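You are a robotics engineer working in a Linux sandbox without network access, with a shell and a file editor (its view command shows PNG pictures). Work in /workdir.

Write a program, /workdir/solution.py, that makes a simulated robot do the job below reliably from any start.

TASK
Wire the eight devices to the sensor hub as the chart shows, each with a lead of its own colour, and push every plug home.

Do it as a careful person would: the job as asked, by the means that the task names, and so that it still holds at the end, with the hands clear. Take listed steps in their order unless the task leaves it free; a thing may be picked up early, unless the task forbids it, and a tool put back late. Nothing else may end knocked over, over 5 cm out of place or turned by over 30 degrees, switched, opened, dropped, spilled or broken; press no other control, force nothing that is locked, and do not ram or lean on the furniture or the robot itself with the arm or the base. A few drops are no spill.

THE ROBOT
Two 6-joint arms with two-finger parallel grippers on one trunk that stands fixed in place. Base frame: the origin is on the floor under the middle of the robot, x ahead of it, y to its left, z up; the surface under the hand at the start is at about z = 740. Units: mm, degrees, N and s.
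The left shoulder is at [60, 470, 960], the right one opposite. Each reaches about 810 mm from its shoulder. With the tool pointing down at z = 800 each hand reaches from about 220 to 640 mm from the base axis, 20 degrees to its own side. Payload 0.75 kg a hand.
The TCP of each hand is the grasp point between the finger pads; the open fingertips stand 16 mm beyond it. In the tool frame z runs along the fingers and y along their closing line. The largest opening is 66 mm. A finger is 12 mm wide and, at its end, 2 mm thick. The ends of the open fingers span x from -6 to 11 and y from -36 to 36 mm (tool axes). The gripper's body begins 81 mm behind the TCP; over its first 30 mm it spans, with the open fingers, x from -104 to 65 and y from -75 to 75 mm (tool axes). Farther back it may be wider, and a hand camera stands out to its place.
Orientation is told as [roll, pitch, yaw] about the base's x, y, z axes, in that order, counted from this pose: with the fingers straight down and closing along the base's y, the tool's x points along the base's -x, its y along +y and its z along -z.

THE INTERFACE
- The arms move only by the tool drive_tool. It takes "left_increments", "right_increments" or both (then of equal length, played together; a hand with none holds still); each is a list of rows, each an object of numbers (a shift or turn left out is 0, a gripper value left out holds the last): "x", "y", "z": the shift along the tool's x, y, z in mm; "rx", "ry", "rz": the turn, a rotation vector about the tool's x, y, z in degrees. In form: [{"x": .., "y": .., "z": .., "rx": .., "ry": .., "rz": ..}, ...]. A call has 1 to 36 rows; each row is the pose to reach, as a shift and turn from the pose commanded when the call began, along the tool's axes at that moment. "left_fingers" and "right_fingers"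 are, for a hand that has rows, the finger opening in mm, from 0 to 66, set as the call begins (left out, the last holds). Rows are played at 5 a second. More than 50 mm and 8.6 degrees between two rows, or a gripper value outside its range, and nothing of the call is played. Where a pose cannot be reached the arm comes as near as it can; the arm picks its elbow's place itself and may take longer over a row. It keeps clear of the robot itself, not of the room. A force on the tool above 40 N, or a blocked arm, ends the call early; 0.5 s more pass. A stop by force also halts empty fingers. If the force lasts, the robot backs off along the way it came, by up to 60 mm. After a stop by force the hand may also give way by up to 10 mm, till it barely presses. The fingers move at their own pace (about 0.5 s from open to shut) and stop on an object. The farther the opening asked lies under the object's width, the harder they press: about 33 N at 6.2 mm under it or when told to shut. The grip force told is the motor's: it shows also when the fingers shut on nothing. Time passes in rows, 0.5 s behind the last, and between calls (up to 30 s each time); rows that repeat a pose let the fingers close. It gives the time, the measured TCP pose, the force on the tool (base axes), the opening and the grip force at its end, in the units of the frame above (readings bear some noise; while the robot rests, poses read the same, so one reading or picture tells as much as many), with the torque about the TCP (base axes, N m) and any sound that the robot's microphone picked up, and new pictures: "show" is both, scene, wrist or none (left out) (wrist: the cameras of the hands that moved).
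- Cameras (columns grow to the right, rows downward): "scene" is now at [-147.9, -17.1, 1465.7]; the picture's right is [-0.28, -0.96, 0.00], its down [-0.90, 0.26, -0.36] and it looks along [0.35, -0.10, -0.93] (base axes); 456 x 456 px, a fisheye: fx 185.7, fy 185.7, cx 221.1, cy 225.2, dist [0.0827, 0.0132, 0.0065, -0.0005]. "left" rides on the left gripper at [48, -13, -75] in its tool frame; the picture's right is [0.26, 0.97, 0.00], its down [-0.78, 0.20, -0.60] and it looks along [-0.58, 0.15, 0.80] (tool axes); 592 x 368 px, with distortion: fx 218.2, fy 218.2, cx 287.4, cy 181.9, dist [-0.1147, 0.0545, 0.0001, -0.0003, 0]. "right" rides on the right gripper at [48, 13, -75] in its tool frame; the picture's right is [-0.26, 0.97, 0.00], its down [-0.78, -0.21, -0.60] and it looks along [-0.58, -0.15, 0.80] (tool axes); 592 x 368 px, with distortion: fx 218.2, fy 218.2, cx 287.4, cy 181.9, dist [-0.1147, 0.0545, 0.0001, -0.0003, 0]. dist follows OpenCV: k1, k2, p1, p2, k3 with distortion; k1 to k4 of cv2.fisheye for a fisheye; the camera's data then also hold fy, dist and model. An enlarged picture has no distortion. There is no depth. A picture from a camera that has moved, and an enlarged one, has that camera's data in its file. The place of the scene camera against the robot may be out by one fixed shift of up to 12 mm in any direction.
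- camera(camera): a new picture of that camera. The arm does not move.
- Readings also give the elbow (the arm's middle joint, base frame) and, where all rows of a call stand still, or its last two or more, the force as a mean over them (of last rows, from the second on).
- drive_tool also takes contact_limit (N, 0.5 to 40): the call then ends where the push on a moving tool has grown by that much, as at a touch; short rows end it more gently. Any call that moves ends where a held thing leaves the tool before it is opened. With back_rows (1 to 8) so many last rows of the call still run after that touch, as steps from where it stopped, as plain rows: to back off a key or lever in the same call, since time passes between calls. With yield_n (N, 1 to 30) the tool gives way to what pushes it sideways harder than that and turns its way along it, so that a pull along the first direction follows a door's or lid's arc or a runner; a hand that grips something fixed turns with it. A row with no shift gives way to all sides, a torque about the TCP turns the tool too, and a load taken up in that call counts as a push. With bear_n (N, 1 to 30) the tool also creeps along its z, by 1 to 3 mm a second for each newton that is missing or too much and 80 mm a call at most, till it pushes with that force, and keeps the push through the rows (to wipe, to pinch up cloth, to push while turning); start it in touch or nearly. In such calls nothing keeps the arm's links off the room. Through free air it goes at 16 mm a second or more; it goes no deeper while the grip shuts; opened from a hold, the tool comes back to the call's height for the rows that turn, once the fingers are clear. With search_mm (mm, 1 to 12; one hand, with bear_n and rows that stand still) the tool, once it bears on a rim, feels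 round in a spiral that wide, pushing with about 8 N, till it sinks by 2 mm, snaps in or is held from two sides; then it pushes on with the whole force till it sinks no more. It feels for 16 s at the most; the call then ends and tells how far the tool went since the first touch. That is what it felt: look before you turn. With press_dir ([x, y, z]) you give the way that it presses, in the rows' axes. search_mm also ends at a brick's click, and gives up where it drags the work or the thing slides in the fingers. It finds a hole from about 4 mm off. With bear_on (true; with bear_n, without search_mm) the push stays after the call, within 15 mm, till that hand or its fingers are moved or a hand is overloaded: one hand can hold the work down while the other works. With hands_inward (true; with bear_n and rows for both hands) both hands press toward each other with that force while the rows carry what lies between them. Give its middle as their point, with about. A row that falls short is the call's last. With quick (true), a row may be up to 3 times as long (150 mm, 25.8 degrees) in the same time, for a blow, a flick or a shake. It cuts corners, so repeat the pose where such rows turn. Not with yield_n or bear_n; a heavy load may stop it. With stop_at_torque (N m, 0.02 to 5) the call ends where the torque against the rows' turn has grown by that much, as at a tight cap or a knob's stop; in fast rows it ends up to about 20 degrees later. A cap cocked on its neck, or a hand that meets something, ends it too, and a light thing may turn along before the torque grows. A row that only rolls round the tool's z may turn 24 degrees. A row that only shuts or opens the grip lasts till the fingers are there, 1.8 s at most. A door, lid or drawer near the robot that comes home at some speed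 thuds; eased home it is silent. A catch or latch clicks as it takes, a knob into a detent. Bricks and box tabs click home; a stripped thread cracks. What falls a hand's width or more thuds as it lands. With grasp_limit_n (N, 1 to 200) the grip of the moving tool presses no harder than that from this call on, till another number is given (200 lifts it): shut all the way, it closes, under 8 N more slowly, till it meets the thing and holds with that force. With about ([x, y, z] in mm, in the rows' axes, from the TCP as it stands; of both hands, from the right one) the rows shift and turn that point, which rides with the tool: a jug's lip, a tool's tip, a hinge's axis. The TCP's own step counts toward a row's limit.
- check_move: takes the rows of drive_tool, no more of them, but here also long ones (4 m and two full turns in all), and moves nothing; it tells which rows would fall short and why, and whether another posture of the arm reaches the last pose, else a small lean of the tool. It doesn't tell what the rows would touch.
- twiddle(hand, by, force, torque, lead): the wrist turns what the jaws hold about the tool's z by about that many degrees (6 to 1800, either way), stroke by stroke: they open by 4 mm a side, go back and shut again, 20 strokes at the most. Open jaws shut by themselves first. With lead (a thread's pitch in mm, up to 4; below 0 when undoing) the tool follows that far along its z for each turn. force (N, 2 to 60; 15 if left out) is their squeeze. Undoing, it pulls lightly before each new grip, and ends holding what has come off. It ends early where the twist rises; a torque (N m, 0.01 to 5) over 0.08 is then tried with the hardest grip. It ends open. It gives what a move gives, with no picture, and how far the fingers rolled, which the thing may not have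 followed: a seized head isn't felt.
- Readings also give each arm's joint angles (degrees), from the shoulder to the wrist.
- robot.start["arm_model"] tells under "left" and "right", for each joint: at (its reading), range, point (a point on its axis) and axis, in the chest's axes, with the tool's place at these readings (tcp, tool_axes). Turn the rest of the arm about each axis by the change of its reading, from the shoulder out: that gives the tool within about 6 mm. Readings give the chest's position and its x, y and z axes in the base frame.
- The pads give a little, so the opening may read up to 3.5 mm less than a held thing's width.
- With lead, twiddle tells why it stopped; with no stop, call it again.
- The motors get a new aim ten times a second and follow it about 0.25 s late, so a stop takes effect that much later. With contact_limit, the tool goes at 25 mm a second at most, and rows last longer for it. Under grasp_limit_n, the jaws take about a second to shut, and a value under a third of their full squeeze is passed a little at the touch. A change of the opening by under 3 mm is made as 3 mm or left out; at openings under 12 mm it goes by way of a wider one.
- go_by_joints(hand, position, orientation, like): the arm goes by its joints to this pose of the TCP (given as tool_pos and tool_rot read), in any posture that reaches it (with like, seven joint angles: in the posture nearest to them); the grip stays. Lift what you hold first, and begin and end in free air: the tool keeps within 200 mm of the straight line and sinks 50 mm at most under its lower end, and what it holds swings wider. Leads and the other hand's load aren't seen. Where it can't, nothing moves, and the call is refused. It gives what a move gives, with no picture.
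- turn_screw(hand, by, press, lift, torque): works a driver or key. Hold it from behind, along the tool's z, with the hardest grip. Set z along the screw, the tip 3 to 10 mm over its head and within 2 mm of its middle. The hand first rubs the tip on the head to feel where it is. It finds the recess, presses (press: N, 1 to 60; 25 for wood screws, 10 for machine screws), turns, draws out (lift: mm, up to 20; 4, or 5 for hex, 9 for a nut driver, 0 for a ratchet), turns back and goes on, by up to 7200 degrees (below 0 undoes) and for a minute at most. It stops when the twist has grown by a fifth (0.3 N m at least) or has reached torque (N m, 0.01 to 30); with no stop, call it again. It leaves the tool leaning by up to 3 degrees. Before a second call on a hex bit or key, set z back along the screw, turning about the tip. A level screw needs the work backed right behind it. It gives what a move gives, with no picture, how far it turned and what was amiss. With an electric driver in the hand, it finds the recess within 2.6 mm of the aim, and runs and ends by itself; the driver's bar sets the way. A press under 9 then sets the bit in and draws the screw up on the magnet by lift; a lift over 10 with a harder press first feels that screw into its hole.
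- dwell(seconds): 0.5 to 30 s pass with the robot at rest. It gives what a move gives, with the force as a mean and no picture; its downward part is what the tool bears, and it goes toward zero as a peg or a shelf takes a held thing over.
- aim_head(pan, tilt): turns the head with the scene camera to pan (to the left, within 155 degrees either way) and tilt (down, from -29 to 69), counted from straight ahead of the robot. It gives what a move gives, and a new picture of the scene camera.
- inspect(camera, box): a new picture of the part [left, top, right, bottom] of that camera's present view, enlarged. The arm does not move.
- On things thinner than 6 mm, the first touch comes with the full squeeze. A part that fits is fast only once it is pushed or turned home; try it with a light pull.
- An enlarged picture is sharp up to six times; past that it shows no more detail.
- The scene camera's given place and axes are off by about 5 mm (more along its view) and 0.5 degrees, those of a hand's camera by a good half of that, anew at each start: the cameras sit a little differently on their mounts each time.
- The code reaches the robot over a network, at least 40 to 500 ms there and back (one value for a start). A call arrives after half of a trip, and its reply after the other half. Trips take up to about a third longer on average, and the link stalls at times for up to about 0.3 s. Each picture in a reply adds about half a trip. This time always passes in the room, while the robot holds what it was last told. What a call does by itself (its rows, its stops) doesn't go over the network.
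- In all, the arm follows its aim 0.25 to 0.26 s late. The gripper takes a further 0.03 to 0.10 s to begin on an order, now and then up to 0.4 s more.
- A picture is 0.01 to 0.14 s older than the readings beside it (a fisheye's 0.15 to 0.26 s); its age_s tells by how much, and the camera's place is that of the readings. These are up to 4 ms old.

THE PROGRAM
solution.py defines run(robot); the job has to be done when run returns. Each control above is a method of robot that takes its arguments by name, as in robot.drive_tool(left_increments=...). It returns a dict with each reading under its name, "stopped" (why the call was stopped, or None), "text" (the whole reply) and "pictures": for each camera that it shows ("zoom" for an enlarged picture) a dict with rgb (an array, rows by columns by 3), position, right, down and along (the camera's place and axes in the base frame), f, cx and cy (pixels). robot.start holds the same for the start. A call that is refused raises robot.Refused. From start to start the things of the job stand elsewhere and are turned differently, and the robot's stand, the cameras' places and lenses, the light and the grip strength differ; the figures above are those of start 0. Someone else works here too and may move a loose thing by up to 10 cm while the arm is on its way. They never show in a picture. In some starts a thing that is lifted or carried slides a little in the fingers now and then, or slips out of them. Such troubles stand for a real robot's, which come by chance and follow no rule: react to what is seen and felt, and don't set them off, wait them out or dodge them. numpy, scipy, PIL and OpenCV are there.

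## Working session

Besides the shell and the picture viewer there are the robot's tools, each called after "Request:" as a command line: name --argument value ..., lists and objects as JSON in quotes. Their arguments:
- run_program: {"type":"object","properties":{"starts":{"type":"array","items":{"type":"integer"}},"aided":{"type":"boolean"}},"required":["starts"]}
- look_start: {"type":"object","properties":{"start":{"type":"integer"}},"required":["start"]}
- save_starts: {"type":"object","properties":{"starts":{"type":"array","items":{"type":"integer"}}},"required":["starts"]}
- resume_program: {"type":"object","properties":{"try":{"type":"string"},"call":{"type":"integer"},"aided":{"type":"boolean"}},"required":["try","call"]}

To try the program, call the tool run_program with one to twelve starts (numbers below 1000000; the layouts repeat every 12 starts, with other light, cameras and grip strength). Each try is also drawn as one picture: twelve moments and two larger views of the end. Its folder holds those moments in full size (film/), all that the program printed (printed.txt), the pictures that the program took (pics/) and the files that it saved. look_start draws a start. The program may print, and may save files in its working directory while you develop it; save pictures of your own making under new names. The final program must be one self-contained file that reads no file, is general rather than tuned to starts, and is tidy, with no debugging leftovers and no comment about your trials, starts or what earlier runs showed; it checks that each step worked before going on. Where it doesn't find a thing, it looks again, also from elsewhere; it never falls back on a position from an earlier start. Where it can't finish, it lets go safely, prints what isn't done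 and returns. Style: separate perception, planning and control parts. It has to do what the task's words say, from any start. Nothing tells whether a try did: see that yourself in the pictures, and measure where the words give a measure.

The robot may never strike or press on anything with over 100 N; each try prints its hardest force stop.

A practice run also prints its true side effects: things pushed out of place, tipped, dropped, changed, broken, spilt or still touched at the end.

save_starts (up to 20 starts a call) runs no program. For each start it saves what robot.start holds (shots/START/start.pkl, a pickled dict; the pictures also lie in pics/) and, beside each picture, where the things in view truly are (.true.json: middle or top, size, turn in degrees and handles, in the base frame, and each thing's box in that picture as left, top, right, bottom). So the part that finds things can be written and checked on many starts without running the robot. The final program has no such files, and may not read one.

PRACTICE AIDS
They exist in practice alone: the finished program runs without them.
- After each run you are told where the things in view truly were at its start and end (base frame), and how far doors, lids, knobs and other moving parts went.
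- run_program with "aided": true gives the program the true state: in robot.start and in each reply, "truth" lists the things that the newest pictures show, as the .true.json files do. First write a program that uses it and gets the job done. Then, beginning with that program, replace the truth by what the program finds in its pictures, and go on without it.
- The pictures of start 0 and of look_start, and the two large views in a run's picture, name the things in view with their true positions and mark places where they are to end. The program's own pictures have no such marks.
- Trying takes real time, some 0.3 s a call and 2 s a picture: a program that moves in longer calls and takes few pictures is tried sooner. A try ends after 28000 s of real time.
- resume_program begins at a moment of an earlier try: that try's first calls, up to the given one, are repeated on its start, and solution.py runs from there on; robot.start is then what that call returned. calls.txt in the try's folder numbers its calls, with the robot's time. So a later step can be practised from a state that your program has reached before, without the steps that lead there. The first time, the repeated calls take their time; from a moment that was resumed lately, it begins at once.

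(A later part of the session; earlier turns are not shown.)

```bash
cd /workdir && cat src/40_control* src/50_job*
```

```text
# ======================================================================================
# Control: the arms and the head
# ======================================================================================

def between(start, goal, pace, turn_pace=7.0):
    """Poses on the straight way from start to goal, ending with the goal."""
    change = difference(goal, start)
    count = max(1, math.ceil(np.linalg.norm(change[:3]) / pace), math.ceil(np.linalg.norm(change[3:]) / turn_pace))
    return [pose(start[:3, 3] + change[:3] * k / count, turn(change[3:] * k / count) @ start[:3, :3])
            for k in range(1, count + 1)]


class Stopped(Trouble):
    """The robot ended a move early."""


class Joints:
    """Commands that make up for the sag, the friction and the softness of an arm's joints."""
    SAG = np.array([0, 0.7, 0.25, 0, 0, 0])
    FRICTION = np.array([0.23, 0.15, 0.07, 0, 0, 0])
    LOADED_FRICTION = np.array([0, 0.55, 0.55, 0, 0, 0])
    STIFFNESS = np.array([1.2, 4.6, 4.5, 1.0, 2.3, 0.6])

    def __init__(self, kinematics):
        self.kinematics = kinematics
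        self.trim, self.sense, self.last = np.zeros(6), np.zeros(6), None

    def slacken(self, joints):
        """Takes it that the arm rests here, with no joint pulling either way."""
        self.sense, self.last = np.zeros(6), joints + self.trim

    def follow(self, joints):
        """Notes which way each joint turns to get here."""
        motion = joints + self.trim - self.last
        turning = np.abs(motion) > 0.02
        self.sense = np.where(turning, np.sign(motion), self.sense)
        self.last = self.last + motion * turning

    def command(self, joints, force=np.zeros(3), point=np.zeros(3)):
        """The pose to command for these joint angles and for a force on a point, in the base frame."""
        loads = self.kinematics.loads(joints)
        _, points, axes = self.kinematics.chain(joints)
        torques = (np.cross(point - points, force) * axes).sum(1) / 1000
        friction = self.FRICTION + self.LOADED_FRICTION * np.abs(loads)
        return self.kinematics.forward(joints + self.trim - self.SAG * loads + self.sense * friction + torques / self.STIFFNESS)

    def learn(self, joints, miss):
        """Trims the first three joints by most of what the tool missed its goal by."""
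        error = np.linalg.solve(self.kinematics.jacobian(joints)[:3, :3], miss)
        self.trim[:3] = np.clip(self.trim[:3] + 0.7 * np.clip(error, -0.8, 0.8), -1.5, 1.5)


class Arm:
    """One arm with its gripper and camera, moved by true poses in the rack frame."""

    def __init__(self, robot, side):
        start = robot.start
        self.robot, self.side, self.sign = robot, side, 1 if side == 'left' else -1
        self.kinematics = Kinematics(start['arm_model'][side], pose(start['chest position'], np.transpose(start['chest axes'])))
        self._read(start)
        self.motors = Joints(self.kinematics)
        self.motors.slacken(self.joints)
        self.aim, self.aim_known, self.snapped = self.reading, False, False
        self.wide_view = View(start['pictures'][side])
        self.calibration = Calibration(self.kinematics, np.eye(4), inverse(self.reading) @ self.wide_view.pose)
        self.rest = pose((200, 470 * self.sign, 1000), FINGERS_DOWN)

    def _read(self, reply):
        rotation = Rotation.from_euler('xyz', reply[f'{self.side}_tool_rot'], degrees=True).as_matrix()
        self.reading = pose(reply[f'{self.side}_tool_pos'], rotation @ FINGERS_DOWN)
        told = np.array(reply[f'{self.side}_joint angles'], float)[self.kinematics.used]
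        exact = self.kinematics.solve(self.reading, told)
        self.joints = told if exact is None or np.abs(exact - told).max() > 3 else exact
        self.width = reply[f'{self.side}_gripper_width']

    @property
    def tool(self):
        return self.calibration.tool(self.joints)

    def _drive(self, aims, fingers=None):
        options = {} if fingers is None else {f'{self.side}_fingers': float(fingers)}
        for first in range(0, len(aims), 36):
            part = aims[first:first + 36]
            rows = [dict(zip(('x', 'y', 'z', 'rx', 'ry', 'rz'), difference(inverse(self.aim) @ aim, np.eye(4)).tolist()))
                    for aim in part]
            reply = self.robot.drive_tool(**{f'{self.side}_increments': rows}, **options)
            self._read(reply)
            self.snapped |= 'snap' in reply['text']
            self.aim, options = part[-1], {}
            if reply['stopped']:
                self.aim, self.aim_known = self.reading, False
                self.motors.slacken(self.joints)
                raise Stopped(f'the {self.side} arm was stopped ({reply["stopped"]})')

    def _joints_at(self, tool, near):
        joints = self.calibration.joints(tool, near)
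        if joints is None or (joints < self.kinematics.limits[:, 0]).any() or (joints > self.kinematics.limits[:, 1]).any():
            raise Trouble(f'the {self.side} arm cannot reach a pose')
        self.motors.follow(joints)
        return joints

    def move(self, *goals, pace=40.0, fingers=None, hold=1, learn=False):
        """Goes through the goals in straight lines; gives the shift by which it missed the last.

        A move that is to learn from that miss has to end gently and in free air.
        """
        joints, tool, aims = self.joints, self.tool, [self.aim]
        for goal in goals:
            for waypoint in between(tool, goal, 30.0, 10.0):
                joints = self._joints_at(waypoint, joints)
            aims += between(aims[-1], self.motors.command(joints), pace)
            tool = goal
        self._drive(aims[1:] + aims[-1:] * hold, fingers)
        miss = tool[:3, 3] - self.tool[:3, 3]
        if learn:
            self.motors.learn(joints, miss @ self.calibration.base[:3, :3])
        return miss

    def press(self, steps, point):
        """Plays (pose, force) steps: a point of the tool frame pushes into the rack with that force."""
        to_base, aims = inverse(self.calibration.base), [self.aim]
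        for tool, force in steps:
            joints = self._joints_at(tool, self.joints)
            aims += between(aims[-1], self.motors.command(joints, force * to_base[:3, 0], apply(to_base @ tool, point)), 40.0)
        self._drive(aims[1:] + aims[-1:])

    def relax(self, fingers=None):
        """Stays where it is without pushing any way."""
        self.motors.slacken(self.joints)
        aims = between(self.aim, self.motors.command(self.joints), 20.0, 3.0)
        self._drive(aims + aims[-1:], fingers)

    def set_fingers(self, width):
        self._drive([self.aim] * 3, width)

    def park(self):
        """Goes to rest beside the table, out of the head camera's way."""
        if self.aim is not self.rest:
            self._drive(between(self.aim, self.rest, 45.0, 8.0))
        if not self.aim_known:
            like = self.kinematics.solve(self.rest, self.joints)
            self._read(self.robot.go_by_joints(hand=self.side, position=self.rest[:3, 3].tolist(), orientation=[0, 0, 0],
                                               like=np.insert(like, 2, 0.0).tolist()))
        self.aim, self.aim_known = self.rest, True
        self.motors.slacken(self.joints)

    def picture(self):
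        """The whole picture of the hand's camera, as the readings place it."""
        return View(self.robot.camera(camera=self.side)['pictures'][self.side])

    def look(self, points, margin):
        """An enlarged view of these points of the rack frame."""
        wide = copy.copy(self.wide_view)
        wide.pose = self.tool @ self.calibration.mount
        return self.calibration.place(enlarge(self.robot, self.side, wide, points, margin), self.joints)


def enlarge(robot, camera, wide, points, margin):
    """An enlarged picture of what a camera's wide view shows of the points."""
    pixels, size = wide.project(points).reshape(-1, 2), np.array(wide.rgb.shape[1::-1])
    low, high = np.clip(pixels.min(0) - margin, 0, size - 20), np.clip(pixels.max(0) + margin, 20, size)
    return View(robot.inspect(camera=camera, box=[int(v) for v in (*low, *high)])['pictures']['zoom'])


class Head:
    """The head camera, which keeps its aim once it has found the rack."""
    AIMS = ((0, 50), (0, 42), (15, 50), (-15, 50), (0, 58))

    def __init__(self, robot):
        self.robot, self.wide, self.frame = robot, None, None

    def look(self, points, margin=4):
        return enlarge(self.robot, 'scene', self.wide.moved(self.frame), points, margin).moved(self.frame)

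    def find_rack(self, pan, tilt):
        """Aims the head and fixes the rack frame; gives the Face and the links of the chart."""
        self.wide = View(self.robot.aim_head(pan=pan, tilt=tilt)['pictures']['scene'])
        rough = find_hub(enlarge(self.robot, 'scene', self.wide, [(450, 350, 740), (680, -350, 840), (680, 350, 840)], 4))
        if rough is None:
            raise Trouble('the hub is not in view')
        self.frame = inverse(rough)
        views = [self.look([(0, y + dy, z) for dy in (-165, 165) for z in (20, 110)]) for y in (290, -290, 0)]
        views = [view.moved(rough) for view in views]
        self.frame = fit_head(views, rough)
        if self.frame is None:
            raise Trouble('the sockets are not in view')
        views = [view.moved(self.frame) for view in views]
        chart = [self.look([(CHART_X, y + dy, z) for dy in (-160, 160) for z in (160, 310)]) for y in (150, -150)]
        return Face(views), read_chart(chart + views)

    def base(self):
        """The robot's base frame in the rack frame, roughly."""
        rack = inverse(self.frame)
        return inverse(pose((*rack[:2, 3], TABLE_Z), turn(turn_vector(rack[:3, :3]) * Z)))

    def table(self):
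        return TableMap([self.look([(x, y + dy, 0) for x in (-325, 0) for dy in (-175, 175)], 1) for y in (345, -345, 0)])


# ======================================================================================
# Control: handling the plugs
# ======================================================================================

class Hand:
    """What one arm does with plugs."""
    CARRY_Z = 78.0
    SIGHTING_POSES = ((-110, 380, 120, 0, 22, 0), (-75, 240, 100, -25, 25, 0), (-55, 170, 90, 0, 25, 0),
                      (-130, 60, 90, -15, 28, 0), (-65, 10, 100, 0, 25, 33), (-100, 150, 160, 0, 25, 20),
                      (-115, 230, 90, 20, 22, 0), (-60, 340, 95, 0, 22, 0))

    def __init__(self, arm):
        self.arm, self.held = arm, None

    def calibrate(self, face, base):
        """Looks at the rack from several poses to learn where the hand truly is."""
        arm, sign = self.arm, self.arm.sign
        arm.calibration = calibration = Calibration(arm.kinematics, base, arm.calibration.given_mount)
        for x, y, z, heading, lean, roll in self.SIGHTING_POSES:
            tool = pose((x, sign * y, z), tool_rotation(sign * heading, lean, -sign * roll))
            while calibration.posture(tool)[0] > 565:
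                tool = shifted(tool, 10 * sign * Y)
            arm.move(tool, hold=2)
            view = arm.picture()
            matches = face.match(calibration.place(view, arm.joints))
            if matches:
                calibration.sights.append((view, arm.joints, *matches))
                calibration.fit()
        arm.park()
        if len(calibration.sights) < 4:
            raise Trouble(f'the {arm.side} hand does not see the rack')

    def holds_plug(self):
        return self.held is not None and 11.5 < self.arm.width < 16.5

    def _look_at(self, plug, margin, *others):
        ends = plug.at(np.array([-31.0, 30.0]))
        return self.arm.look([*(ends + 8 * Y), *(ends - 8 * Y), *others], margin)

    def pick(self, plug, colour, grip):
        """Finds the plug from close by, takes it and lifts it."""
        arm = self.arm
        tool = grip.on(plug)
        arm.move(backed(tool, 110), backed(tool, 70), backed(tool, 58), fingers=OPENING, hold=2, learn=True)
        view = self._look_at(plug, 16)
        seen = fit_plug(view, plug, Z, (4, 4, 1.5, 5, 2), 7)
        if seen.score < 0.55 or colour_name(bilinear(view.rgb, view.project(seen.at(np.arange(-24.0, 0))))) != colour:
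            raise Trouble('a plug is not where it was seen')
        plug.centre, plug.axis = seen.centre, seen.axis
        tool = grip.on(plug)
        arm.move(backed(tool, 30), backed(tool, 20), learn=True)
        for height in (8, 0):
            if arm.move(backed(tool, height))[2] < -4.5:
                raise Trouble('the fingers landed on something')
        held = plug.moved(inverse(arm.tool))
        self.held = Plug(held.centre * (1, 0, 1), unit(held.axis * (1, 0, 1)))
        arm.set_fingers(0)
        if not self.holds_plug():
            self.held = None
            raise Trouble('the fingers missed a plug')
        arm.move(backed(tool, 15), backed(tool, (self.CARRY_Z - PLUG_RADIUS) / -tool[2, 2]), pace=20)

    def _tip(self):
        return apply(self.arm.tool, self.held.at(PLUG_HALF))

    def _carry(self, *goals):
        """Draws the lifted plug clear of the rack and takes it through the goals."""
        clear = shifted(self.arm.tool, min(-55 - self._tip()[0], 0) * X)
        self.arm.move(clear, *goals, pace=25, hold=2, learn=True)
        if not self.holds_plug():
            raise Trouble('a plug slipped out of the fingers')

    def _sight(self, socket):
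        """Measures the held plug anew; gives the hole's offset as the hand sees it."""
        tool = self.arm.tool
        guess = self.held.moved(tool)
        view = self._look_at(guess, 5, socket_point(socket) + 10 * Z)
        up = np.cross(guess.axis, tool[:3, 1])
        seen = fit_plug(view, guess, up, (2.5, 1, 1.2, 1, 2), 3)
        if seen.score < 0.6:
            seen = max(seen, fit_plug(view, guess, up, (6, 1, 4, 1, 7), 10), key=lambda plug: plug.score)
        if seen.score > 0.45:
            self.held = seen.moved(inverse(tool))
        hole = find_hole(view, socket, self.held.moved(tool))
        return np.zeros(2) if hole is None else hole

    def seat(self, socket, roll):
        """Brings the held plug to the socket, finds the hole, pushes the plug home and lets go."""
        arm, search = self.arm, HoleSearch()

        def at(depth, offset=(0, 0)):
            return holding(self.held, socket_point(socket) + (depth, *offset), roll=roll)

        self._carry(at(-55, (0, self.CARRY_Z - SOCKET_Z)), at(-34, (0, 4)), at(-24), at(-16))
        for _ in range(8):
            hole = self._sight(socket)
            aim = hole + search.best()
            for depth in (-9, -5, -2.5):
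                if np.abs(arm.move(at(depth, aim), learn=True)[1:]).max() < 0.5 and depth > -9:
                    break
            arm.snapped = False
            arm.press([(at(depth, aim), force) for depth, force in ((0, 0), (2.5, 0), (2.5, 0), (2.5, 0), (3, 3), (4, 6), (5, 9))],
                      self.held.at(PLUG_HALF))
            reached = self._tip() - socket_point(socket)
            if reached[0] < 3:
                search.missed(reached[1:] - hole)
            elif self._push_home(lambda depth: at(depth, aim)):
                return self.let_go()
            arm.relax()
            arm.move(at(-22, aim), at(-15, aim), learn=True)
        raise Trouble('a plug does not go into its socket')

    def _push_home(self, at):
        arm = self.arm
        for steps in (((6, 12), (7, 14), (8, 16)), ((8, 18),), ((9, 20),), ((9, 22),), ((9, 24),)):
            if not arm.snapped:
                arm.press([(at(depth), force) for depth, force in steps], self.held.at(PLUG_HALF))
        return arm.snapped

    def let_go(self):
        """Opens the fingers a little and draws them away."""
        arm = self.arm
        arm.relax()
        arm.set_fingers(21 if self.held else OPENING)
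        self.held = None
        arm.move(backed(arm.tool, 20), backed(arm.tool, 70), pace=20)

    def lay(self, place, grip):
        """Lays the held plug down on the table and lets go."""
        arm = self.arm
        tool = holding(self.held, np.r_[place.at(PLUG_HALF)[:2], PLUG_RADIUS + 1.5], place.heading, grip.roll)
        self._carry(backed(tool, 75), backed(tool, 25), backed(tool, 12))
        arm.move(tool)
        self.let_go()


# ======================================================================================
# The job
# ======================================================================================

class Job:
    MOST_FAILURES = 10

    def __init__(self, robot):
        self.robot, self.head = robot, Head(robot)
        self.arms = [Arm(robot, side) for side in ('left', 'right')]
        self.hands = {arm: Hand(arm) for arm in self.arms}
        self.links, self.leads = [], []

    def prepare(self):
        for arm in self.arms:
            arm.park()
        face, self.links = self.head.find_rack(*Head.AIMS[0])
        for hand in self.hands.values():
            hand.calibrate(face, self.head.base())
        table = self.head.table()
        for colour in table.plugs:
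            self.leads += LeadFinder(table, colour).discover(sum(link.colour == colour for link in self.links))
        assign_links(self.leads, self.links)

    def survey(self):
        table = self.head.table()
        for colour in table.plugs:
            leads = [lead for lead in self.leads if lead.colour == colour and lead.loose()]
            if leads:
                LeadFinder(table, colour).update(leads)

    def wire(self, lead, plug, socket, grip):
        hand = self.hands[grip.arm]
        try:
            hand.pick(plug, lead.colour, grip)
            lead.roam = 50.0
            hand.seat(socket, grip.socket_roll)
            lead.plugs[lead.plugs.index(plug)] = Plug.seated(socket)
        except Trouble as trouble:
            print(f'Trying again: {trouble}.')
            lead.failures += 1
            lead.roam = 50.0
            if hand.holds_plug():
                grip.arm.move(shifted(grip.arm.tool, -30 * X), shifted(grip.arm.tool, (-40, 0, 35)))
                hand.lay(plug, grip)
            else:
                hand.held = None
                hand.let_go()
        grip.arm.park()

    def work(self):
        while sum(lead.failures for lead in self.leads) < self.MOST_FAILURES:
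            step = next_step(self.arms, self.leads)
            if step is None:
                return
            self.wire(*step)
            self.survey()


def run(robot):
    job = Job(robot)
    job.prepare()
    job.work()
    for lead in job.leads:
        if lead.loose():
            print(f'Not done: {lead.link}.')
```

```bash
cd /workdir && cat dev/rec.py dev/lg.py dev/mk.sh dev/b4.py; ls dev runs; cat dev/mock.py
```

```text
import pickle, time, traceback, random
np.set_printoptions(suppress=True,linewidth=200,precision=2)
class Rec:
    def __init__(s,robot): s._r=robot; s.start=robot.start; s.Refused=robot.Refused; s.n=0; s.clock=0; s.last=robot.start; s.log=[]
    def __getattr__(s,n):
        f=getattr(s._r,n)
        def g(**k):
            r=f(**k); s.n+=1; s.clock=r.get('clock',s.clock)
            if 'left_tool_pos' in r: s.last=r
            s.log.append((n,k,{a:b for a,b in r.items() if a not in('pictures','arm_model')}))
            h=[l for l in r.get('text','').split('\n') if 'heard' in l]
            if h or r.get('stopped'): note('   !',h,r.get('stopped'))
            return r
        return g
G={}
def note(*a):
    if 'out' not in G: G['out']=open('out.txt','w')
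    print(G['robot'].n,'%.0fs'%G['robot'].clock,*a,file=G['out'],flush=True)
def keep(tag,**k):
    if 'data' not in G: G['data']=open('data.pkl','wb')
    pickle.dump(dict(tag=tag,n=G['robot'].n,**k),G['data']); G['data'].flush()
def pv(v): return dict(v.__dict__,rgb=cv2.imencode('.png',v.rgb)[1])
def pl(p): return (p.centre,p.axis,p.score,p.socket)
def ps(p): return '(%.0f,%.0f,%.0f h%.0f s%.2f)'%(*p.centre,p.heading,p.score) if p.socket is None else '[%d]'%p.socket
def pleads(L): return [dict(colour=l.colour,plugs=[pl(p) for p in l.plugs],link=l.link and (l.link.device,l.link.port),cable=l.cable,roam=l.roam,cost=l.cost) for l in L]
def hook(owner,name,before=None,after=None):
    d=owner if isinstance(owner,dict) else None; f=d[name] if d else getattr(owner,name)
    def g(*a,**k):
        if before: before(*a,**k)
        r=f(*a,**k)
        if after: after(r,*a,**k)
        return r
    if d: d[name]=g
    else: setattr(owner,name,g)
def _fit(r,v,g,up,sp,reach): keep('fit',view=pv(v),guess=pl(g),up=up,spread=sp,reach=reach,result=pl(r),truth=G['robot'].last.get('truth')); note('  fit',r.centre-g.centre,np.degrees(r.axis-g.axis),'z %.1f score %.2f'%(r.centre[2],r.score))
hook(globals(),'fit_plug',after=_fit)
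hook(globals(),'find_hole',after=lambda r,v,y,p:note('  hole',r,'tip',p.at(27.5)-socket_point(y)))
hook(TableMap,'__init__',before=lambda s,views:keep('table',views=[pv(v) for v in views],leads=pleads(G['job'].leads)))
def _leads(r,job,*a,**k):
    keep('leads',leads=pleads(job.leads))
    note('leads',' | '.join('%d:'%(DEVICE_Y.index(l.link.device)+1)+' '.join(map(ps,l.plugs))+' c%.0f'%l.cost for l in sorted(job.leads,key=lambda l:-l.link.device) if l.loose()))
hook(Job,'survey',after=_leads); hook(Job,'prepare',after=_leads)
hook(Job,'__init__',before=lambda s,r:G.update(job=s))
hook(Hand,'calibrate',after=lambda r,h,*a:note('calibrated',[len(s[2]) for s in h.arm.calibration.sights],h.arm.calibration.values))
def _pick(h,p,c,g,*a): note('PICK',h.arm.side,c,ps(p),'lean',g.lean,'roll',g.roll,g.socket_roll,'cost %.1f'%g.cost)
hook(Hand,'pick',before=_pick,after=lambda r,h,*a:note('  width',h.arm.width))
hook(Hand,'seat',before=lambda h,y,r:note('SEAT',y),after=lambda r,h,*a:note('SEATED'))
hook(Hand,'lay',before=lambda h,p,*a:note('LAY',ps(p)))
def _F(a): return np.array(G['robot'].last[a.side+'_ft_force'])
hook(Arm,'move',after=lambda r,a,*g,**k:note('    move',g[-1][:3,3],'miss',r,'F',_F(a),'trim',a.motors.trim[:3],'j4 %.0f'%a.joints[4]))
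hook(Arm,'press',after=lambda r,a,st,pt:note('    press',st[-1][1],'tip',apply(a.tool,pt),'goal',apply(st[-1][0],pt),'F',_F(a)))
hook(Trouble,'__init__',before=lambda s,*a:note('TROUBLE',*a))
_run=run
def run(robot):
    G['robot']=robot=Rec(robot)
    try: _run(robot)
    except Exception: note(traceback.format_exc()); raise
    finally: keep('log',log=robot.log,start={k:v for k,v in robot.start.items() if k!='pictures'}); note('END')
import pickle,sys,numpy as np
exec(open('/tmp/sol.py').read())
np.set_printoptions(suppress=True,linewidth=200,precision=2)
def load(d):
    out=[]
    with open(d+'/data.pkl','rb') as f:
        while True:
            try: out.append(pickle.load(f))
            except EOFError: break
    return out
def reading(r,side): return pose(r[side+'_tool_pos'],Rotation.from_euler('xyz',r[side+'_tool_rot'],degrees=True).as_matrix()@FINGERS_DOWN)
def unpv(d):
    v=View.__new__(View); v.__dict__.update(d); v.rgb=cv2.imdecode(d['rgb'],1); return v
def aims(L):
    st=L['start']; aim={s:reading(st,s) for s in('left','right')}
    for n,(name,k,r) in enumerate(L['log'],1):
        if name=='go_by_joints': aim[k['hand']]=pose(k['position'],FINGERS_DOWN)
        if name=='drive_tool':
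            s='left' if 'left_increments' in k else 'right'
            row=k[s+'_increments'][-1]; aim[s]=aim[s]@small_pose(np.array([row.get(c,0) for c in('x','y','z','rx','ry','rz')]))
            yield n,s,aim[s],r,k
            if r['stopped']: aim[s]=reading(r,s)
#!/bin/bash
# mk.sh [extra files]: builds solution.py (and /tmp/sol.py for offline tests)
cd /workdir; cat src/*.py > /tmp/sol.py; cat src/*.py "$@" > solution.py
exec(open('dev/lg.py').read())
import sys
def topview(views,step=1.25):
    g=Grid.level(-135,0,165,480,step,PLUG_RADIUS); f=Grid(g.point(-.25,-.25),g.down/2,g.right/2,2*np.array(g.shape))
    im=cv2.resize(mosaic(views,f)[0],g.shape[::-1],interpolation=cv2.INTER_AREA)
    return g,np.clip(255*(im/min(255,np.percentile(im,99.7)))**0.8,0,255).astype(np.uint8)[...,::-1].copy()
if __name__=='__main__':
    E=[e for e in load(sys.argv[1]) if e['tag']=='table']
    ims=[]
    for k in map(int,sys.argv[2].split(',')):
        if k>=len(E): continue
        g,im=topview([unpv(v) for v in E[k]['views']]); cv2.putText(im,'%d call %d'%(k,E[k]['n']),(5,255),0,.5,(0,255,0)); ims.append(im)
    if len(ims)%2: ims.append(ims[0]*0)
    cv2.imwrite('/tmp/m.png',np.vstack([np.hstack(ims[i:i+2]) for i in range(0,len(ims),2)])); print(len(E))
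dev:
a1.py
a10.py
a2.py
a3.py
a4.py
a5.py
a6.py
a7.py
a8.py
a9.py
b1.py
b2.py
b3.py
b4.py
b5.py
b6.py
b7.py
base.py
cam.py
ctl.py
draw.py
e1.py
e2.py
kin.py
lg.py
mk.sh
mock.py
mont.py
rec.py
show.py
t1.py
t2.py
t3.py
t4.py
t5.py
t6.py
t7.py
t8.py
t9.py
v1.py

runs:
002_start1
003_start0
004_start0
004_start1
004_start10
004_start11
004_start2
004_start3
004_start4
004_start5
004_start6
004_start7
004_start8
004_start9
005_start0
006_start0
007_start0
008_start0
009_start0
010_start0
011_start0
012_start0
013_start0
014_start0
015_start13
015_start14
015_start15
015_start16
016_start17
017_start18
017_start19
017_start20
017_start21
017_start22
017_start23
017_start24
017_start25
import sys,pickle,time,os; sys.path.insert(0,'/tmp')
import sol; from sol import *
np.set_printoptions(suppress=True,linewidth=200,precision=1)
def layouts():
    if not os.path.exists('/tmp/layouts.pkl'):
        out=[]
        for s in range(12):
            L=pickle.load(open(f'runs/004_start{s}/log.pkl','rb'))
            V=[View(r['pictures']['zoom']) for r in L if 'zoom' in r['pictures']]
            H=fit_head(V[1:3],find_hub(V[0])); V=[v.moved(H) for v in V]; T=TableMap(V)
            h=Head(None); h.frame=H
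            out.append((h.base(),[(l.colour,[(p.centre,p.axis) for p in l.plugs],l.cable) for c in T.plugs for l in LeadFinder(T,c).discover(4)]))
        pickle.dump(out,open('/tmp/layouts.pkl','wb'))
    return pickle.load(open('/tmp/layouts.pkl','rb'))
class Mock:
    Refused=KeyError
    def __init__(s):
        s.start=pickle.load(open('shots/0/start.pkl','rb')); s.r={k:v for k,v in s.start.items() if k!='pictures'}; s.a={h:Arm(s,h) for h in('left','right')}; s.rows=0; s.calls=0; s.minb=99; s.maxj=0
    def put(s,h,T):
        a=s.a[h]; q=a.kinematics.solve(T,a.joints); assert q is not None; s.maxj=max(s.maxj,np.abs(q-a.joints).max()); a.joints=q; a.aim=T; s.minb=min(s.minb,q[4])
        s.r[h+'_tool_pos']=T[:3,3]; s.r[h+'_tool_rot']=Rotation.from_matrix(T[:3,:3]@FINGERS_DOWN).as_euler('xyz',degrees=True); s.r[h+'_joint angles']=np.insert(q,2,0)
    def drive_tool(s,**k):
        s.calls+=1
        for h in s.a:
            A=s.a[h].aim; last=A; assert len(k.get(h+'_increments',[0]))>0
            for w in k.get(h+'_increments',[]):
                T=A@small_pose([w[c] for c in('x','y','z','rx','ry','rz')]); d=difference(T,last); assert np.linalg.norm(d[:3])<50 and np.linalg.norm(d[3:])<8.6; last=T; s.put(h,T); s.rows+=1
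            if h+'_fingers' in k: s.r[h+'_gripper_width']=max(k[h+'_fingers'],13.5)
        return dict(s.r,stopped=None,text='snap')
    def go_by_joints(s,**k): return dict(s.r,stopped=None,text='')
LINKS=[Link(d,PORT_Y[p-1],{'Y':'yellow','G':'grey'}[c]) for d,p,c in zip(DEVICE_Y,(2,4,5,1,3,8,6,7),'YGYGGYGY')]
def make(n):
    base,L=layouts()[n]; R=Mock(); job=Job(R)
    for a in job.arms: a.park(); a.calibration=Calibration(a.kinematics,base,a.calibration.given_mount); a.motors.SAG=a.motors.FRICTION=a.motors.LOADED_FRICTION=np.zeros(6); a.motors.STIFFNESS=np.full(6,1e3)
    job.links=LINKS; job.leads=[Lead(c,[Plug(*p) for p in ps],cable=cb) for c,ps,cb in L]; assign_links(job.leads,LINKS); return R,job,base
if __name__=='__main__':
    sol.fit_plug=lambda v,g,*a:Plug(g.centre,g.axis,.8); sol.find_hole=lambda *a:np.zeros(2)
    class FV:
        rgb=None
        def project(s,p): return p
    Arm.look=lambda s,*a:FV(); sol.bilinear=lambda *a:None; Job.survey=lambda s:None
    w=Job.wire
    def wire(s,lead,plug,socket,g):
        sol.colour_name=lambda c:lead.colour; R.minb=99; R.maxj=0; w(s,lead,plug,socket,g); print('%d%s%d/%d/%d c%.0f b%.0f j%.0f'%(socket,g.arm.side[0].upper(),g.lean,abs(g.roll),abs(g.socket_roll),g.cost,R.minb,R.maxj),end='; ')
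    Job.wire=wire
    for n in range(12):
        R,job,base=make(n); print('\nlayout',n,base[:3,3],turn_vector(base[:3,:3])[2].round(1)); job.work()
        print('\n  left over',[(l.link.device,p.centre,round(p.heading)) for l in job.leads for p in l.loose()],R.rows,R.calls)
```

```bash
cd /workdir && python dev/b4.py runs/017_start20 0,2,4,6,8,10,12,14 && ls runs/017_start20 runs/017_start20/film | head -40
```

```text
10
runs/017_start20:
calls.txt
data.pkl
film
film.png
out.txt
pics
printed.txt
solution.py

runs/017_start20/film:
00_0s.png
01_20s.png
02_40s.png
03_65s.png
04_84s.png
05_115s.png
06_140s.png
07_181s.png
08_217s.png
09_277s.png
10_329s.png
11_402s.png
```

View /tmp/m.png

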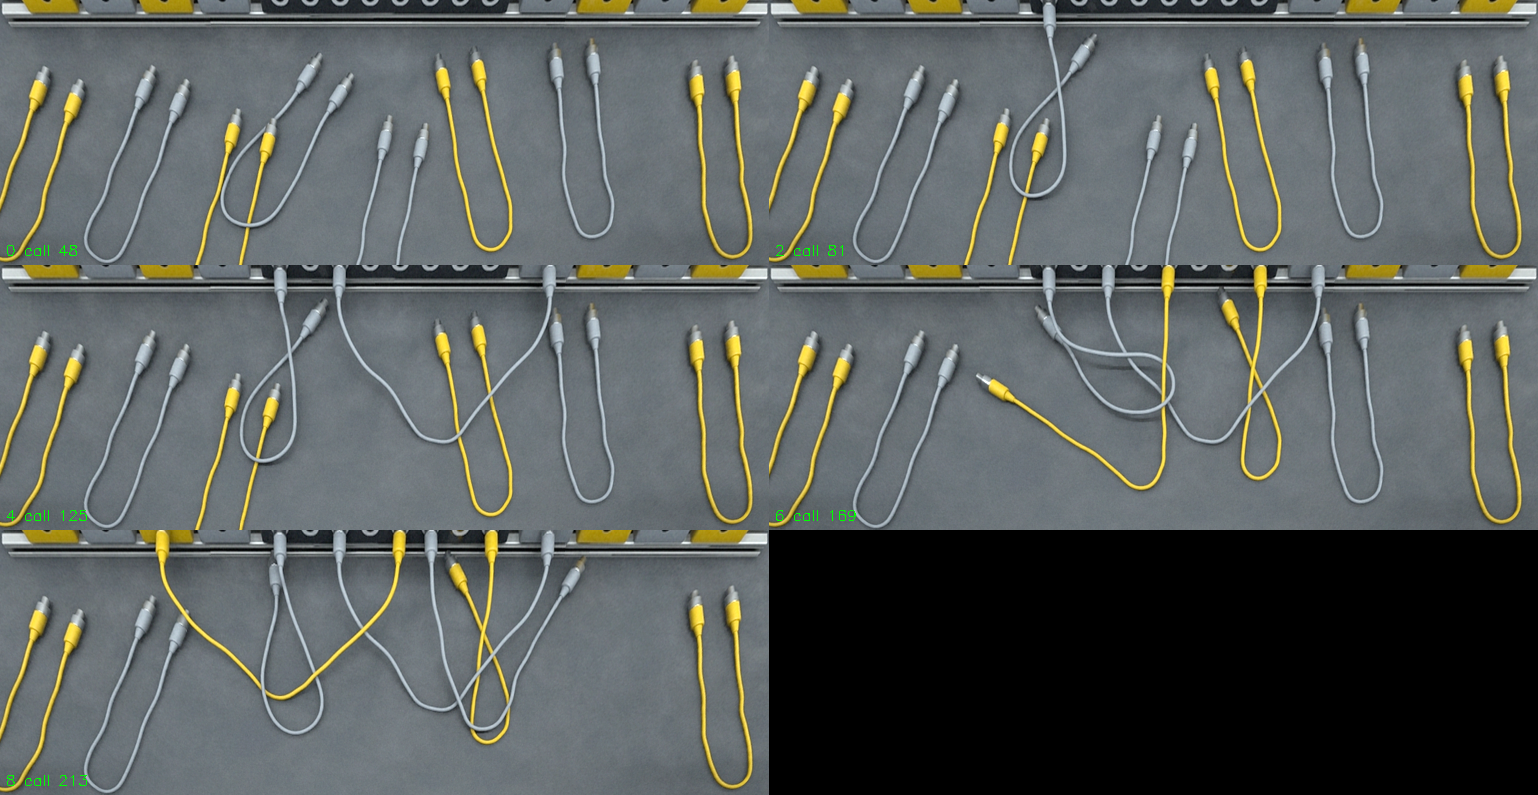

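```bash
cd /workdir && for s in 18 19 20 21 22 23 24 25; do echo "== $s picks $(grep -c PICK runs/017_start$s/out.txt) seated $(grep -c SEATED runs/017_start$s/out.txt)"; grep -E "TROUBLE" runs/017_start$s/out.txt | cut -c1-90 | sed 's/TROUBLE//' | tr '\n' ';'; echo; done; sed -n 20,62p runs/017_start20/out.txt | cut -c1-230
```

```text
== 18 picks 13 seated 3
119 213s  a plug is not where it was seen;130 236s  the fingers landed on something;143 258s  the fingers missed a plug;219 378s  a plug does not go into its socket;235 409s  the fingers missed a plug;248 432s  the fingers missed a plug;257 448s  a plug is not where it was seen;266 467s  a plug is not where it was seen;279 492s  the fingers missed a plug;292 515s  the fingers missed a plug;
== 19 picks 8 seated 6
129 192s  the right arm was stopped (stopped in row 2 (right hand): the arm was blo;221 331s  the left arm was stopped (stopped in row 2 (left hand): the arm was block;222 332s  the left arm was stopped (stopped in row 2 (left hand): the force on the ;
== 20 picks 10 seated 8
74 110s  the fingers landed on something;267 401s  the left arm was stopped (stopped in row 2 (left hand): the arm was block;268 402s  the left arm was stopped (stopped in row 3 (left hand): the force on the ;
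== 21 picks 3 seated 1
132 187s  a plug does not go into its socket;156 227s  the right arm was stopped (stopped in row 2 (right hand): the arm was blo;157 228s  the right arm was stopped (stopped in row 3 (right hand): the force on th;
== 22 picks 23 seated 13
107 186s  the right arm was stopped (stopped in row 2 (right hand): the arm was blo;141 246s  a plug is not where it was seen;251 443s  the left arm was stopped (stopped in row 8 (left hand): the held thing le;427 724s  a plug does not go into its socket;485 814s  the right arm was stopped (stopped in row 2 (right hand): the force on th;545 924s  the fingers landed on something;637 1062s  a plug is not where it was seen;646 1082s  a plug is not where it was seen;655 1100s  a plug is not where it was seen;664 1118s  a plug is not where it was seen;
== 23 picks 17 seated 13
222 321s  a plug does not go into its socket;344 513s  the fingers landed on something;427 648s  the right arm was stopped (stopped in row 11 (right hand): the force on t;440 671s  a plug is not where it was seen;
== 24 picks 22 seated 12
129 230s  the right arm was stopped (stopped in row 2 (right hand): the arm was blo;204 365s  the left arm was stopped (stopped in row 3 (left hand): the force on the ;264 466s  the left arm was stopped (stopped in row 2 (left hand): the force on the ;357 627s  the right arm was stopped (stopped in row 2 (right hand): the arm was blo;452 784s  a plug does not go into its socket;464 808s  a plug is not where it was seen;473 825s  a plug is not where it was seen;503 883s  a plug is not where it was seen;512 900s  a plug is not where it was seen;521 917s  a plug is not where it was seen;
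== 25 picks 24 seated 14
211 317s  the left arm was stopped (stopped in row 2 (left hand): the force on the ;318 459s  a plug does not go into its socket;444 658s  the fingers landed on something;501 744s  a plug is not where it was seen;510 761s  a plug is not where it was seen;519 777s  a plug is not where it was seen;528 795s  a plug is not where it was seen;537 812s  a plug is not where it was seen;546 828s  a plug is not where it was seen;555 845s  a plug is not where it was seen;
48 65s MODE hub
48 65s PICK left grey (-86,56,7 h-31 s0.81) lean 25 roll 0 -8 cost 0.1
49 74s     move [-112.17   72.33   71.29] miss [ 1.67 -3.72  6.72] F [-8.2  8.7  2.1] trim [ 0.07 -0.28 -0.33] j4 35
50 74s   fit [-1.41 -0.01 -0.04] [-0.6  -0.95  0.06] z 7.4 score 0.78
51 75s     move [-99.73  64.18  36.85] miss [ 0.65 -1.22  1.93] F [-7.2  8.1  3.3] trim [ 0.08 -0.35 -0.45] j4 32
52 76s     move [-95.46  61.45  25.98] miss [1.5  0.2  0.05] F [-8.8  8.6  3.9] trim [ 0.08 -0.35 -0.45] j4 32
53 77s     move [-92.61  59.63  18.73] miss [ 1.12  1.32 -0.51] F [-9.9  9.8  4.8] trim [ 0.08 -0.35 -0.45] j4 32
55 80s     move [-120.33   77.35   89.28] miss [-0.75 -0.59  0.52] F [  8.5 -10.3  -5.3] trim [ 0.08 -0.35 -0.45] j4 36
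55 80s   width 13.1
55 80s SEAT 126.0
56 84s     move [-50.48 127.65  53.71] miss [0.48 1.31 0.45] F [-9.6  8.1  2.7] trim [-0.   -0.44 -0.35] j4 34
57 84s   fit [0.53 0.97 0.27] [-0.01 -0.1   0.94] z 41.8 score 0.75
57 84s   hole [0.3  0.73] tip [-15.96  -0.49   0.25]
58 85s     move [-43.83 127.1   54.27] miss [-0.33  0.42  0.9 ] F [-10.1   9.    1.6] trim [-0.01 -0.57 -0.23] j4 36
59 86s     move [-39.83 127.1   54.27] miss [0.46 0.54 0.4 ] F [-10.7   9.    2. ] trim [-0.06 -0.61 -0.21] j4 36
60 87s     move [-37.33 127.1   54.27] miss [ 0.45 -0.25 -0.1 ] F [-10.1   8.1   3.4] trim [-0.07 -0.55 -0.3 ] j4 37
61 89s     press 9 tip [  6.2  126.33  42.77] goal [  5.   126.3   42.73] F [-18.6   7.6   2.3]
62 90s     press 16 tip [  8.49 126.31  42.8 ] goal [  8.   126.3   42.73] F [-25.7   6.    2.3]
63 91s    ! ['heard: snap'] None
63 91s     press 18 tip [ 11.76 126.9   43.1 ] goal [  8.   126.3   42.73] F [-22.3   3.4   0.5]
66 97s     move [-52.32 136.94 117.73] miss [-0.65 -0.    0.33] F [10.6 -8.5 -3.1] trim [-0.07 -0.55 -0.3 ] j4 42
66 97s SEATED
70 100s leads 1:(-96,389,7 h-20 s0.85) (-80,432,7 h-19 s0.83) c4 | 2:(-94,257,7 h-21 s0.84) (-78,300,7 h-21 s0.81) c4 | 3:(-132,191,7 h-12 s0.77) (-144,140,7 h-19 s0.74) c17 | 4:[126] (-52,94,7 h-40 s0.81) c5 | 5:(-140,-1,7 h-11 s
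70 100s PICK left grey (-52,94,7 h-40 s0.81) lean 28 roll 0 0 cost 0.2
71 108s     move [-79.06 115.95  70.03] miss [ 0.24 -1.14 -0.6 ] F [-9.1  5.6  2.8] trim [-0.02 -0.41 -0.46] j4 26
72 108s   fit [-1.71  1.47 -0.35] [0.76 0.91 0.08] z 7.1 score 0.64
73 110s     move [-67.36 105.64  36.48] miss [-2.64  0.91 -3.6 ] F [-7.8  8.9  6.5] trim [ 0.06 -0.28 -0.25] j4 24
74 110s     move [-62.99 102.09  25.89] miss [-3.49  2.1  -7.2 ] F [-10.8  10.5  11.9] trim [ 0.06 -0.28 -0.25] j4 24
74 110s TROUBLE the fingers landed on something
77 114s     move [-84.75 121.4   95.48] miss [0.2  0.24 2.39] F [ 8.8 -7.8 -5.6] trim [ 0.06 -0.28 -0.25] j4 27
81 117s leads 1:(-96,389,7 h-20 s0.85) (-80,432,7 h-19 s0.83) c3 | 2:(-94,257,7 h-21 s0.84) (-78,300,7 h-21 s0.81) c4 | 3:(-132,191,7 h-11 s0.82) (-144,140,7 h-19 s0.82) c9 | 4:[126] (-34,89,7 h-31 s0.81) c7 | 5:(-140,-1,7 h-11 s0
81 117s PICK left grey (-140,-1,7 h-11 s0.83) lean 28 roll 0 -23 cost 1.1
82 126s     move [-173.65    5.57   70.03] miss [ 2.21 -0.87  2.77] F [-5.7 11.3  3. ] trim [-0.05 -0.35 -0.46] j4 50
83 126s   fit [-3.53  1.04 -0.17] [-0.23 -1.12  0.43] z 7.3 score 0.79
84 127s     move [-159.6     3.57   36.48] miss [-0.25 -0.4   0.58] F [-6.9 12.3  4.4] trim [-0.03 -0.39 -0.46] j4 47
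85 128s     move [-154.09    2.4    25.89] miss [ 0.66 -0.62 -0.02] F [-6.7 12.7  4.7] trim [-0.03 -0.39 -0.46] j4 46
86 129s     move [-150.41    1.62   18.82] miss [ 1.31  0.74 -0.59] F [-6.4 13.4  4.5] trim [-0.03 -0.39 -0.46] j4 46
88 132s     move [-187.1     9.44   89.37] miss [-0.41 -0.15  0.32] F [  5.8 -12.4  -4.5] trim [-0.03 -0.39 -0.46] j4 50
88 132s   width 13.1
88 132s SEAT 54.0
89 136s     move [-52.09  58.77  53.23] miss [-0.27  0.17 -0.  ] F [-9.6 10.1  2.3] trim [-0.02 -0.42 -0.41] j4 22
90 136s   fit [ 0.1   0.96 -0.54] [-0.01  0.26  0.82] z 41.4 score 0.70
90 136s   hole [0.6  0.31] tip [-15.63   1.14  -0.23]
```

```bash
cd /workdir && grep -E "SEAT|press|heard" runs/017_start25/out.txt | sed -n '1,75p' | cut -c1-130; cat dev/b5.py
```

```text
55 83s SEAT 126.0
61 92s     press 9 tip [  6.   128.05  41.66] goal [  5.   126.89  42.52] F [-16.    4.9   1.4]
62 93s     press 16 tip [  8.52 127.93  41.71] goal [  8.   126.89  42.52] F [-26.7   8.    1.6]
63 94s     press 18 tip [  8.82 128.11  41.61] goal [  8.   126.89  42.52] F [-23.4   1.4   1.2]
64 95s    ! ['heard: snap'] None
64 95s     press 20 tip [ 13.15 128.65  42.09] goal [  9.   126.89  42.52] F [-27.1   6.2   0. ]
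67 100s SEATED
78 119s SEAT 195.0
83 127s     press 9 tip [  6.07 196.82  41.62] goal [  5.   196.27  42.32] F [-15.9   5.2   1.5]
84 128s     press 16 tip [  8.37 197.17  41.31] goal [  8.   196.27  42.32] F [-21.5   1.7   1.7]
85 129s    ! ['heard: snap'] None
85 129s     press 18 tip [ 11.69 197.28  41.32] goal [  8.   196.27  42.32] F [-21.1   1.2  -2.4]
88 134s SEATED
99 151s SEAT 54.0
104 159s     press 9 tip [ 6.23 53.66 42.11] goal [ 5.   54.13 42.65] F [-20.5 -10.2   2.7]
105 160s     press 16 tip [ 8.06 53.54 41.95] goal [ 8.   54.13 42.65] F [-27.6  -8.2   3.7]
106 161s    ! ['heard: snap'] None
106 161s     press 18 tip [10.87 52.74 42.76] goal [ 8.   54.13 42.65] F [-20.6  -4.7   0.1]
109 166s SEATED
120 185s SEAT -195.0
126 194s     press 9 tip [   5.84 -195.14   41.4 ] goal [   5.   -194.62   42.51] F [-14.3  -3.6   2.5]
127 195s     press 16 tip [   7.88 -195.58   41.56] goal [   8.   -194.62   42.51] F [-22.7  -4.1   4.3]
128 196s     press 18 tip [   8.05 -195.62   41.5 ] goal [   8.   -194.62   42.51] F [-28.5  -5.3   1.7]
129 197s    ! ['heard: snap'] None
129 197s     press 20 tip [  12.03 -195.66   42.02] goal [   9.   -194.62   42.51] F [-20.1  -1.4  -1.3]
132 202s SEATED
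143 219s SEAT -126.0
149 228s     press 9 tip [   6.53 -126.22   42.28] goal [   5.   -125.73   42.65] F [-18.2  -7.6   0.9]
150 230s     press 16 tip [   8.51 -126.38   41.91] goal [   8.   -125.73   42.65] F [-27.2  -7.9   2.6]
151 231s    ! ['heard: snap'] None
151 231s     press 18 tip [  12.45 -127.01   42.34] goal [   8.   -125.73   42.65] F [-21.8  -2.1  -0.9]
154 235s SEATED
165 252s SEAT -265.0
169 258s    ! ['heard: pop'] None
171 262s     press 9 tip [   5.81 -264.69   42.96] goal [   5.   -264.39   42.61] F [-9.6  0.7  0.6]
172 263s     press 16 tip [   7.62 -264.75   42.77] goal [   8.   -264.39   42.61] F [-22.4  -0.5   1.2]
173 264s     press 18 tip [   8.11 -264.77   42.72] goal [   8.   -264.39   42.61] F [-27.1  -3.8   1.3]
174 265s     press 20 tip [   8.35 -265.03   42.72] goal [   9.   -264.39   42.61] F [-27.6  -1.2   1.4]
175 266s    ! ['heard: snap'] None
175 266s     press 22 tip [  12.21 -265.15   42.85] goal [   9.   -264.39   42.61] F [-17.9   1.8  -0.6]
178 270s SEATED
179 273s    ! ['heard: pop'] None
189 287s SEAT -18.0
195 297s     press 9 tip [-13.53 -29.67  34.74] goal [  5. -18.  42.] F [-35.3  17.4   2.2]
202 305s     press 9 tip [-10.93 -28.08  35.65] goal [  5.   -16.71  41.84] F [-29.5  13.4   0.3]
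209 314s     press 9 tip [26.28  0.83 46.09] goal [  5. -18.  42.] F [-12.7   6.5   4.5]
210 316s     press 16 tip [26.8   0.96 45.55] goal [  8. -18.  42.] F [-31.7  19.8   7.4]
229 346s SEAT -54.0
235 355s     press 9 tip [  5.93 -54.22  42.53] goal [  5.   -53.61  42.59] F [-16.7  -7.9   1.4]
236 356s     press 16 tip [  8.35 -54.48  42.44] goal [  8.   -53.61  42.59] F [-21.4  -3.3   1.6]
237 357s    ! ['heard: snap'] None
237 357s     press 18 tip [ 11.88 -54.9   42.71] goal [  8.   -53.61  42.59] F [-23.2  -4.4  -0.9]
240 362s SEATED
251 380s SEAT -335.0
256 388s     press 9 tip [   5.52 -334.82   43.06] goal [   5.   -334.13   42.38] F [-14.7  -1.5   0.7]
257 389s     press 16 tip [   7.4  -334.91   42.99] goal [   8.   -334.13   42.38] F [-19.3  -1.    4.6]
258 390s     press 18 tip [   7.46 -334.85   42.91] goal [   8.   -334.13   42.38] F [-25.2  -0.9   3.9]
259 391s     press 20 tip [   7.74 -334.82   42.86] goal [   9.   -334.13   42.38] F [-30.8  -2.    2.1]
260 392s     press 22 tip [   8.24 -334.85   42.95] goal [   9.   -334.13   42.38] F [-27.7  -1.3   3.4]
261 393s     press 24 tip [   8.56 -334.9    42.87] goal [   9.   -334.13   42.38] F [-32.   -3.1   3.5]
267 400s     press 9 tip [   5.69 -335.08   43.29] goal [   5.   -334.33   42.47] F [-14.   -1.3   0. ]
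268 402s     press 16 tip [   8.11 -335.04   43.64] goal [   8.   -334.33   42.47] F [-21.5  -2.6   6. ]
269 403s     press 18 tip [   8.27 -335.04   43.66] goal [   8.   -334.33   42.47] F [-25.1  -1.1   1.7]
270 404s     press 20 tip [   8.55 -335.11   43.7 ] goal [   9.   -334.33   42.47] F [-24.6  -0.4   3.9]
271 405s     press 22 tip [   8.75 -335.32   43.59] goal [   9.   -334.33   42.47] F [-26.5  -0.9   4.4]
272 406s     press 24 tip [   9.08 -335.31   43.67] goal [   9.   -334.33   42.47] F [-30.   -2.8   4.8]
279 414s     press 9 tip [   6.27 -334.86   42.84] goal [   5.   -334.17   42.38] F [-14.5  -2.2   1.4]
280 415s     press 16 tip [   8.73 -334.88   42.87] goal [   8.   -334.17   42.38] F [-21.8  -1.8   4.3]
281 416s     press 18 tip [   9.08 -335.07   42.88] goal [   8.   -334.17   42.38] F [-24.3  -2.4   4.1]
282 417s     press 20 tip [   9.53 -335.24   42.87] goal [   9.   -334.17   42.38] F [-26.6  -3.6   6.1]
283 418s     press 22 tip [   9.83 -335.23   42.85] goal [   9.   -334.17   42.38] F [-24.8  -1.    7. ]
284 419s     press 24 tip [  10.77 -335.33   42.82] goal [   9.   -334.17   42.38] F [-23.    0.7   7.4]
291 428s     press 9 tip [  -0.76 -335.33   35.53] goal [   5.   -333.81   42.18] F [-15.8   3.3   3.4]
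298 436s     press 9 tip [  -1.18 -335.07   37.76] goal [   5. -335.   42.] F [-25.6  -2.2   6.1]
304 443s     press 9 tip [  -1.41 -334.66   37.39] goal [   5. -335.   42.] F [-21.6  -0.5   7.9]
exec(open('dev/lg.py').read())
import glob
ims=[]
for d in sorted(glob.glob('runs/017*')):
    if d.endswith('18'): continue
    E=load(d); L=E[-1]['log']; seen=set()
    for e in E:
        if e['tag']=='fit' and e['reach']==7 and (e['result'][2]<0.62 or e['result'][0][2]>9.5):
            key=tuple((e['guess'][0]//8).tolist())
            if key in seen: continue
            seen.add(key)
            tr=L[e['n']-1][2]['truth']; c=e['guess'][0]
            allp=[t for r in L[e['n']-4:e['n']] for t in r[2].get('truth',[]) if 'plug' in t['name']]
            v=unpv(e['view']); im=v.rgb[...,::-1].copy()
            px,_=PlugContour.project(Plug(*e['result'][:2]),v)
            for p in px: cv2.circle(im,(int(p[0]),int(p[1])),1,(0,0,255),-1)
            im=cv2.resize(im,None,fx=300/max(im.shape),fy=300/max(im.shape),interpolation=cv2.INTER_AREA); o=np.zeros((300,300,3),np.uint8); o[:im.shape[0],:im.shape[1]]=im
            cv2.putText(o,'%s %d s%.2f z%.0f'%(d[-2:],e['n'],e['result'][2],e['result'][0][2]),(3,15),0,.5,(0,255,0)); ims.append(o)
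            print(d[-2:],e['n'],c)
print(tr[-1])
while len(ims)%5: ims.append(ims[0]*0)
cv2.imwrite('/tmp/m.png',np.vstack([np.hstack(ims[i:i+5]) for i in range(0,len(ims),5)]))
```

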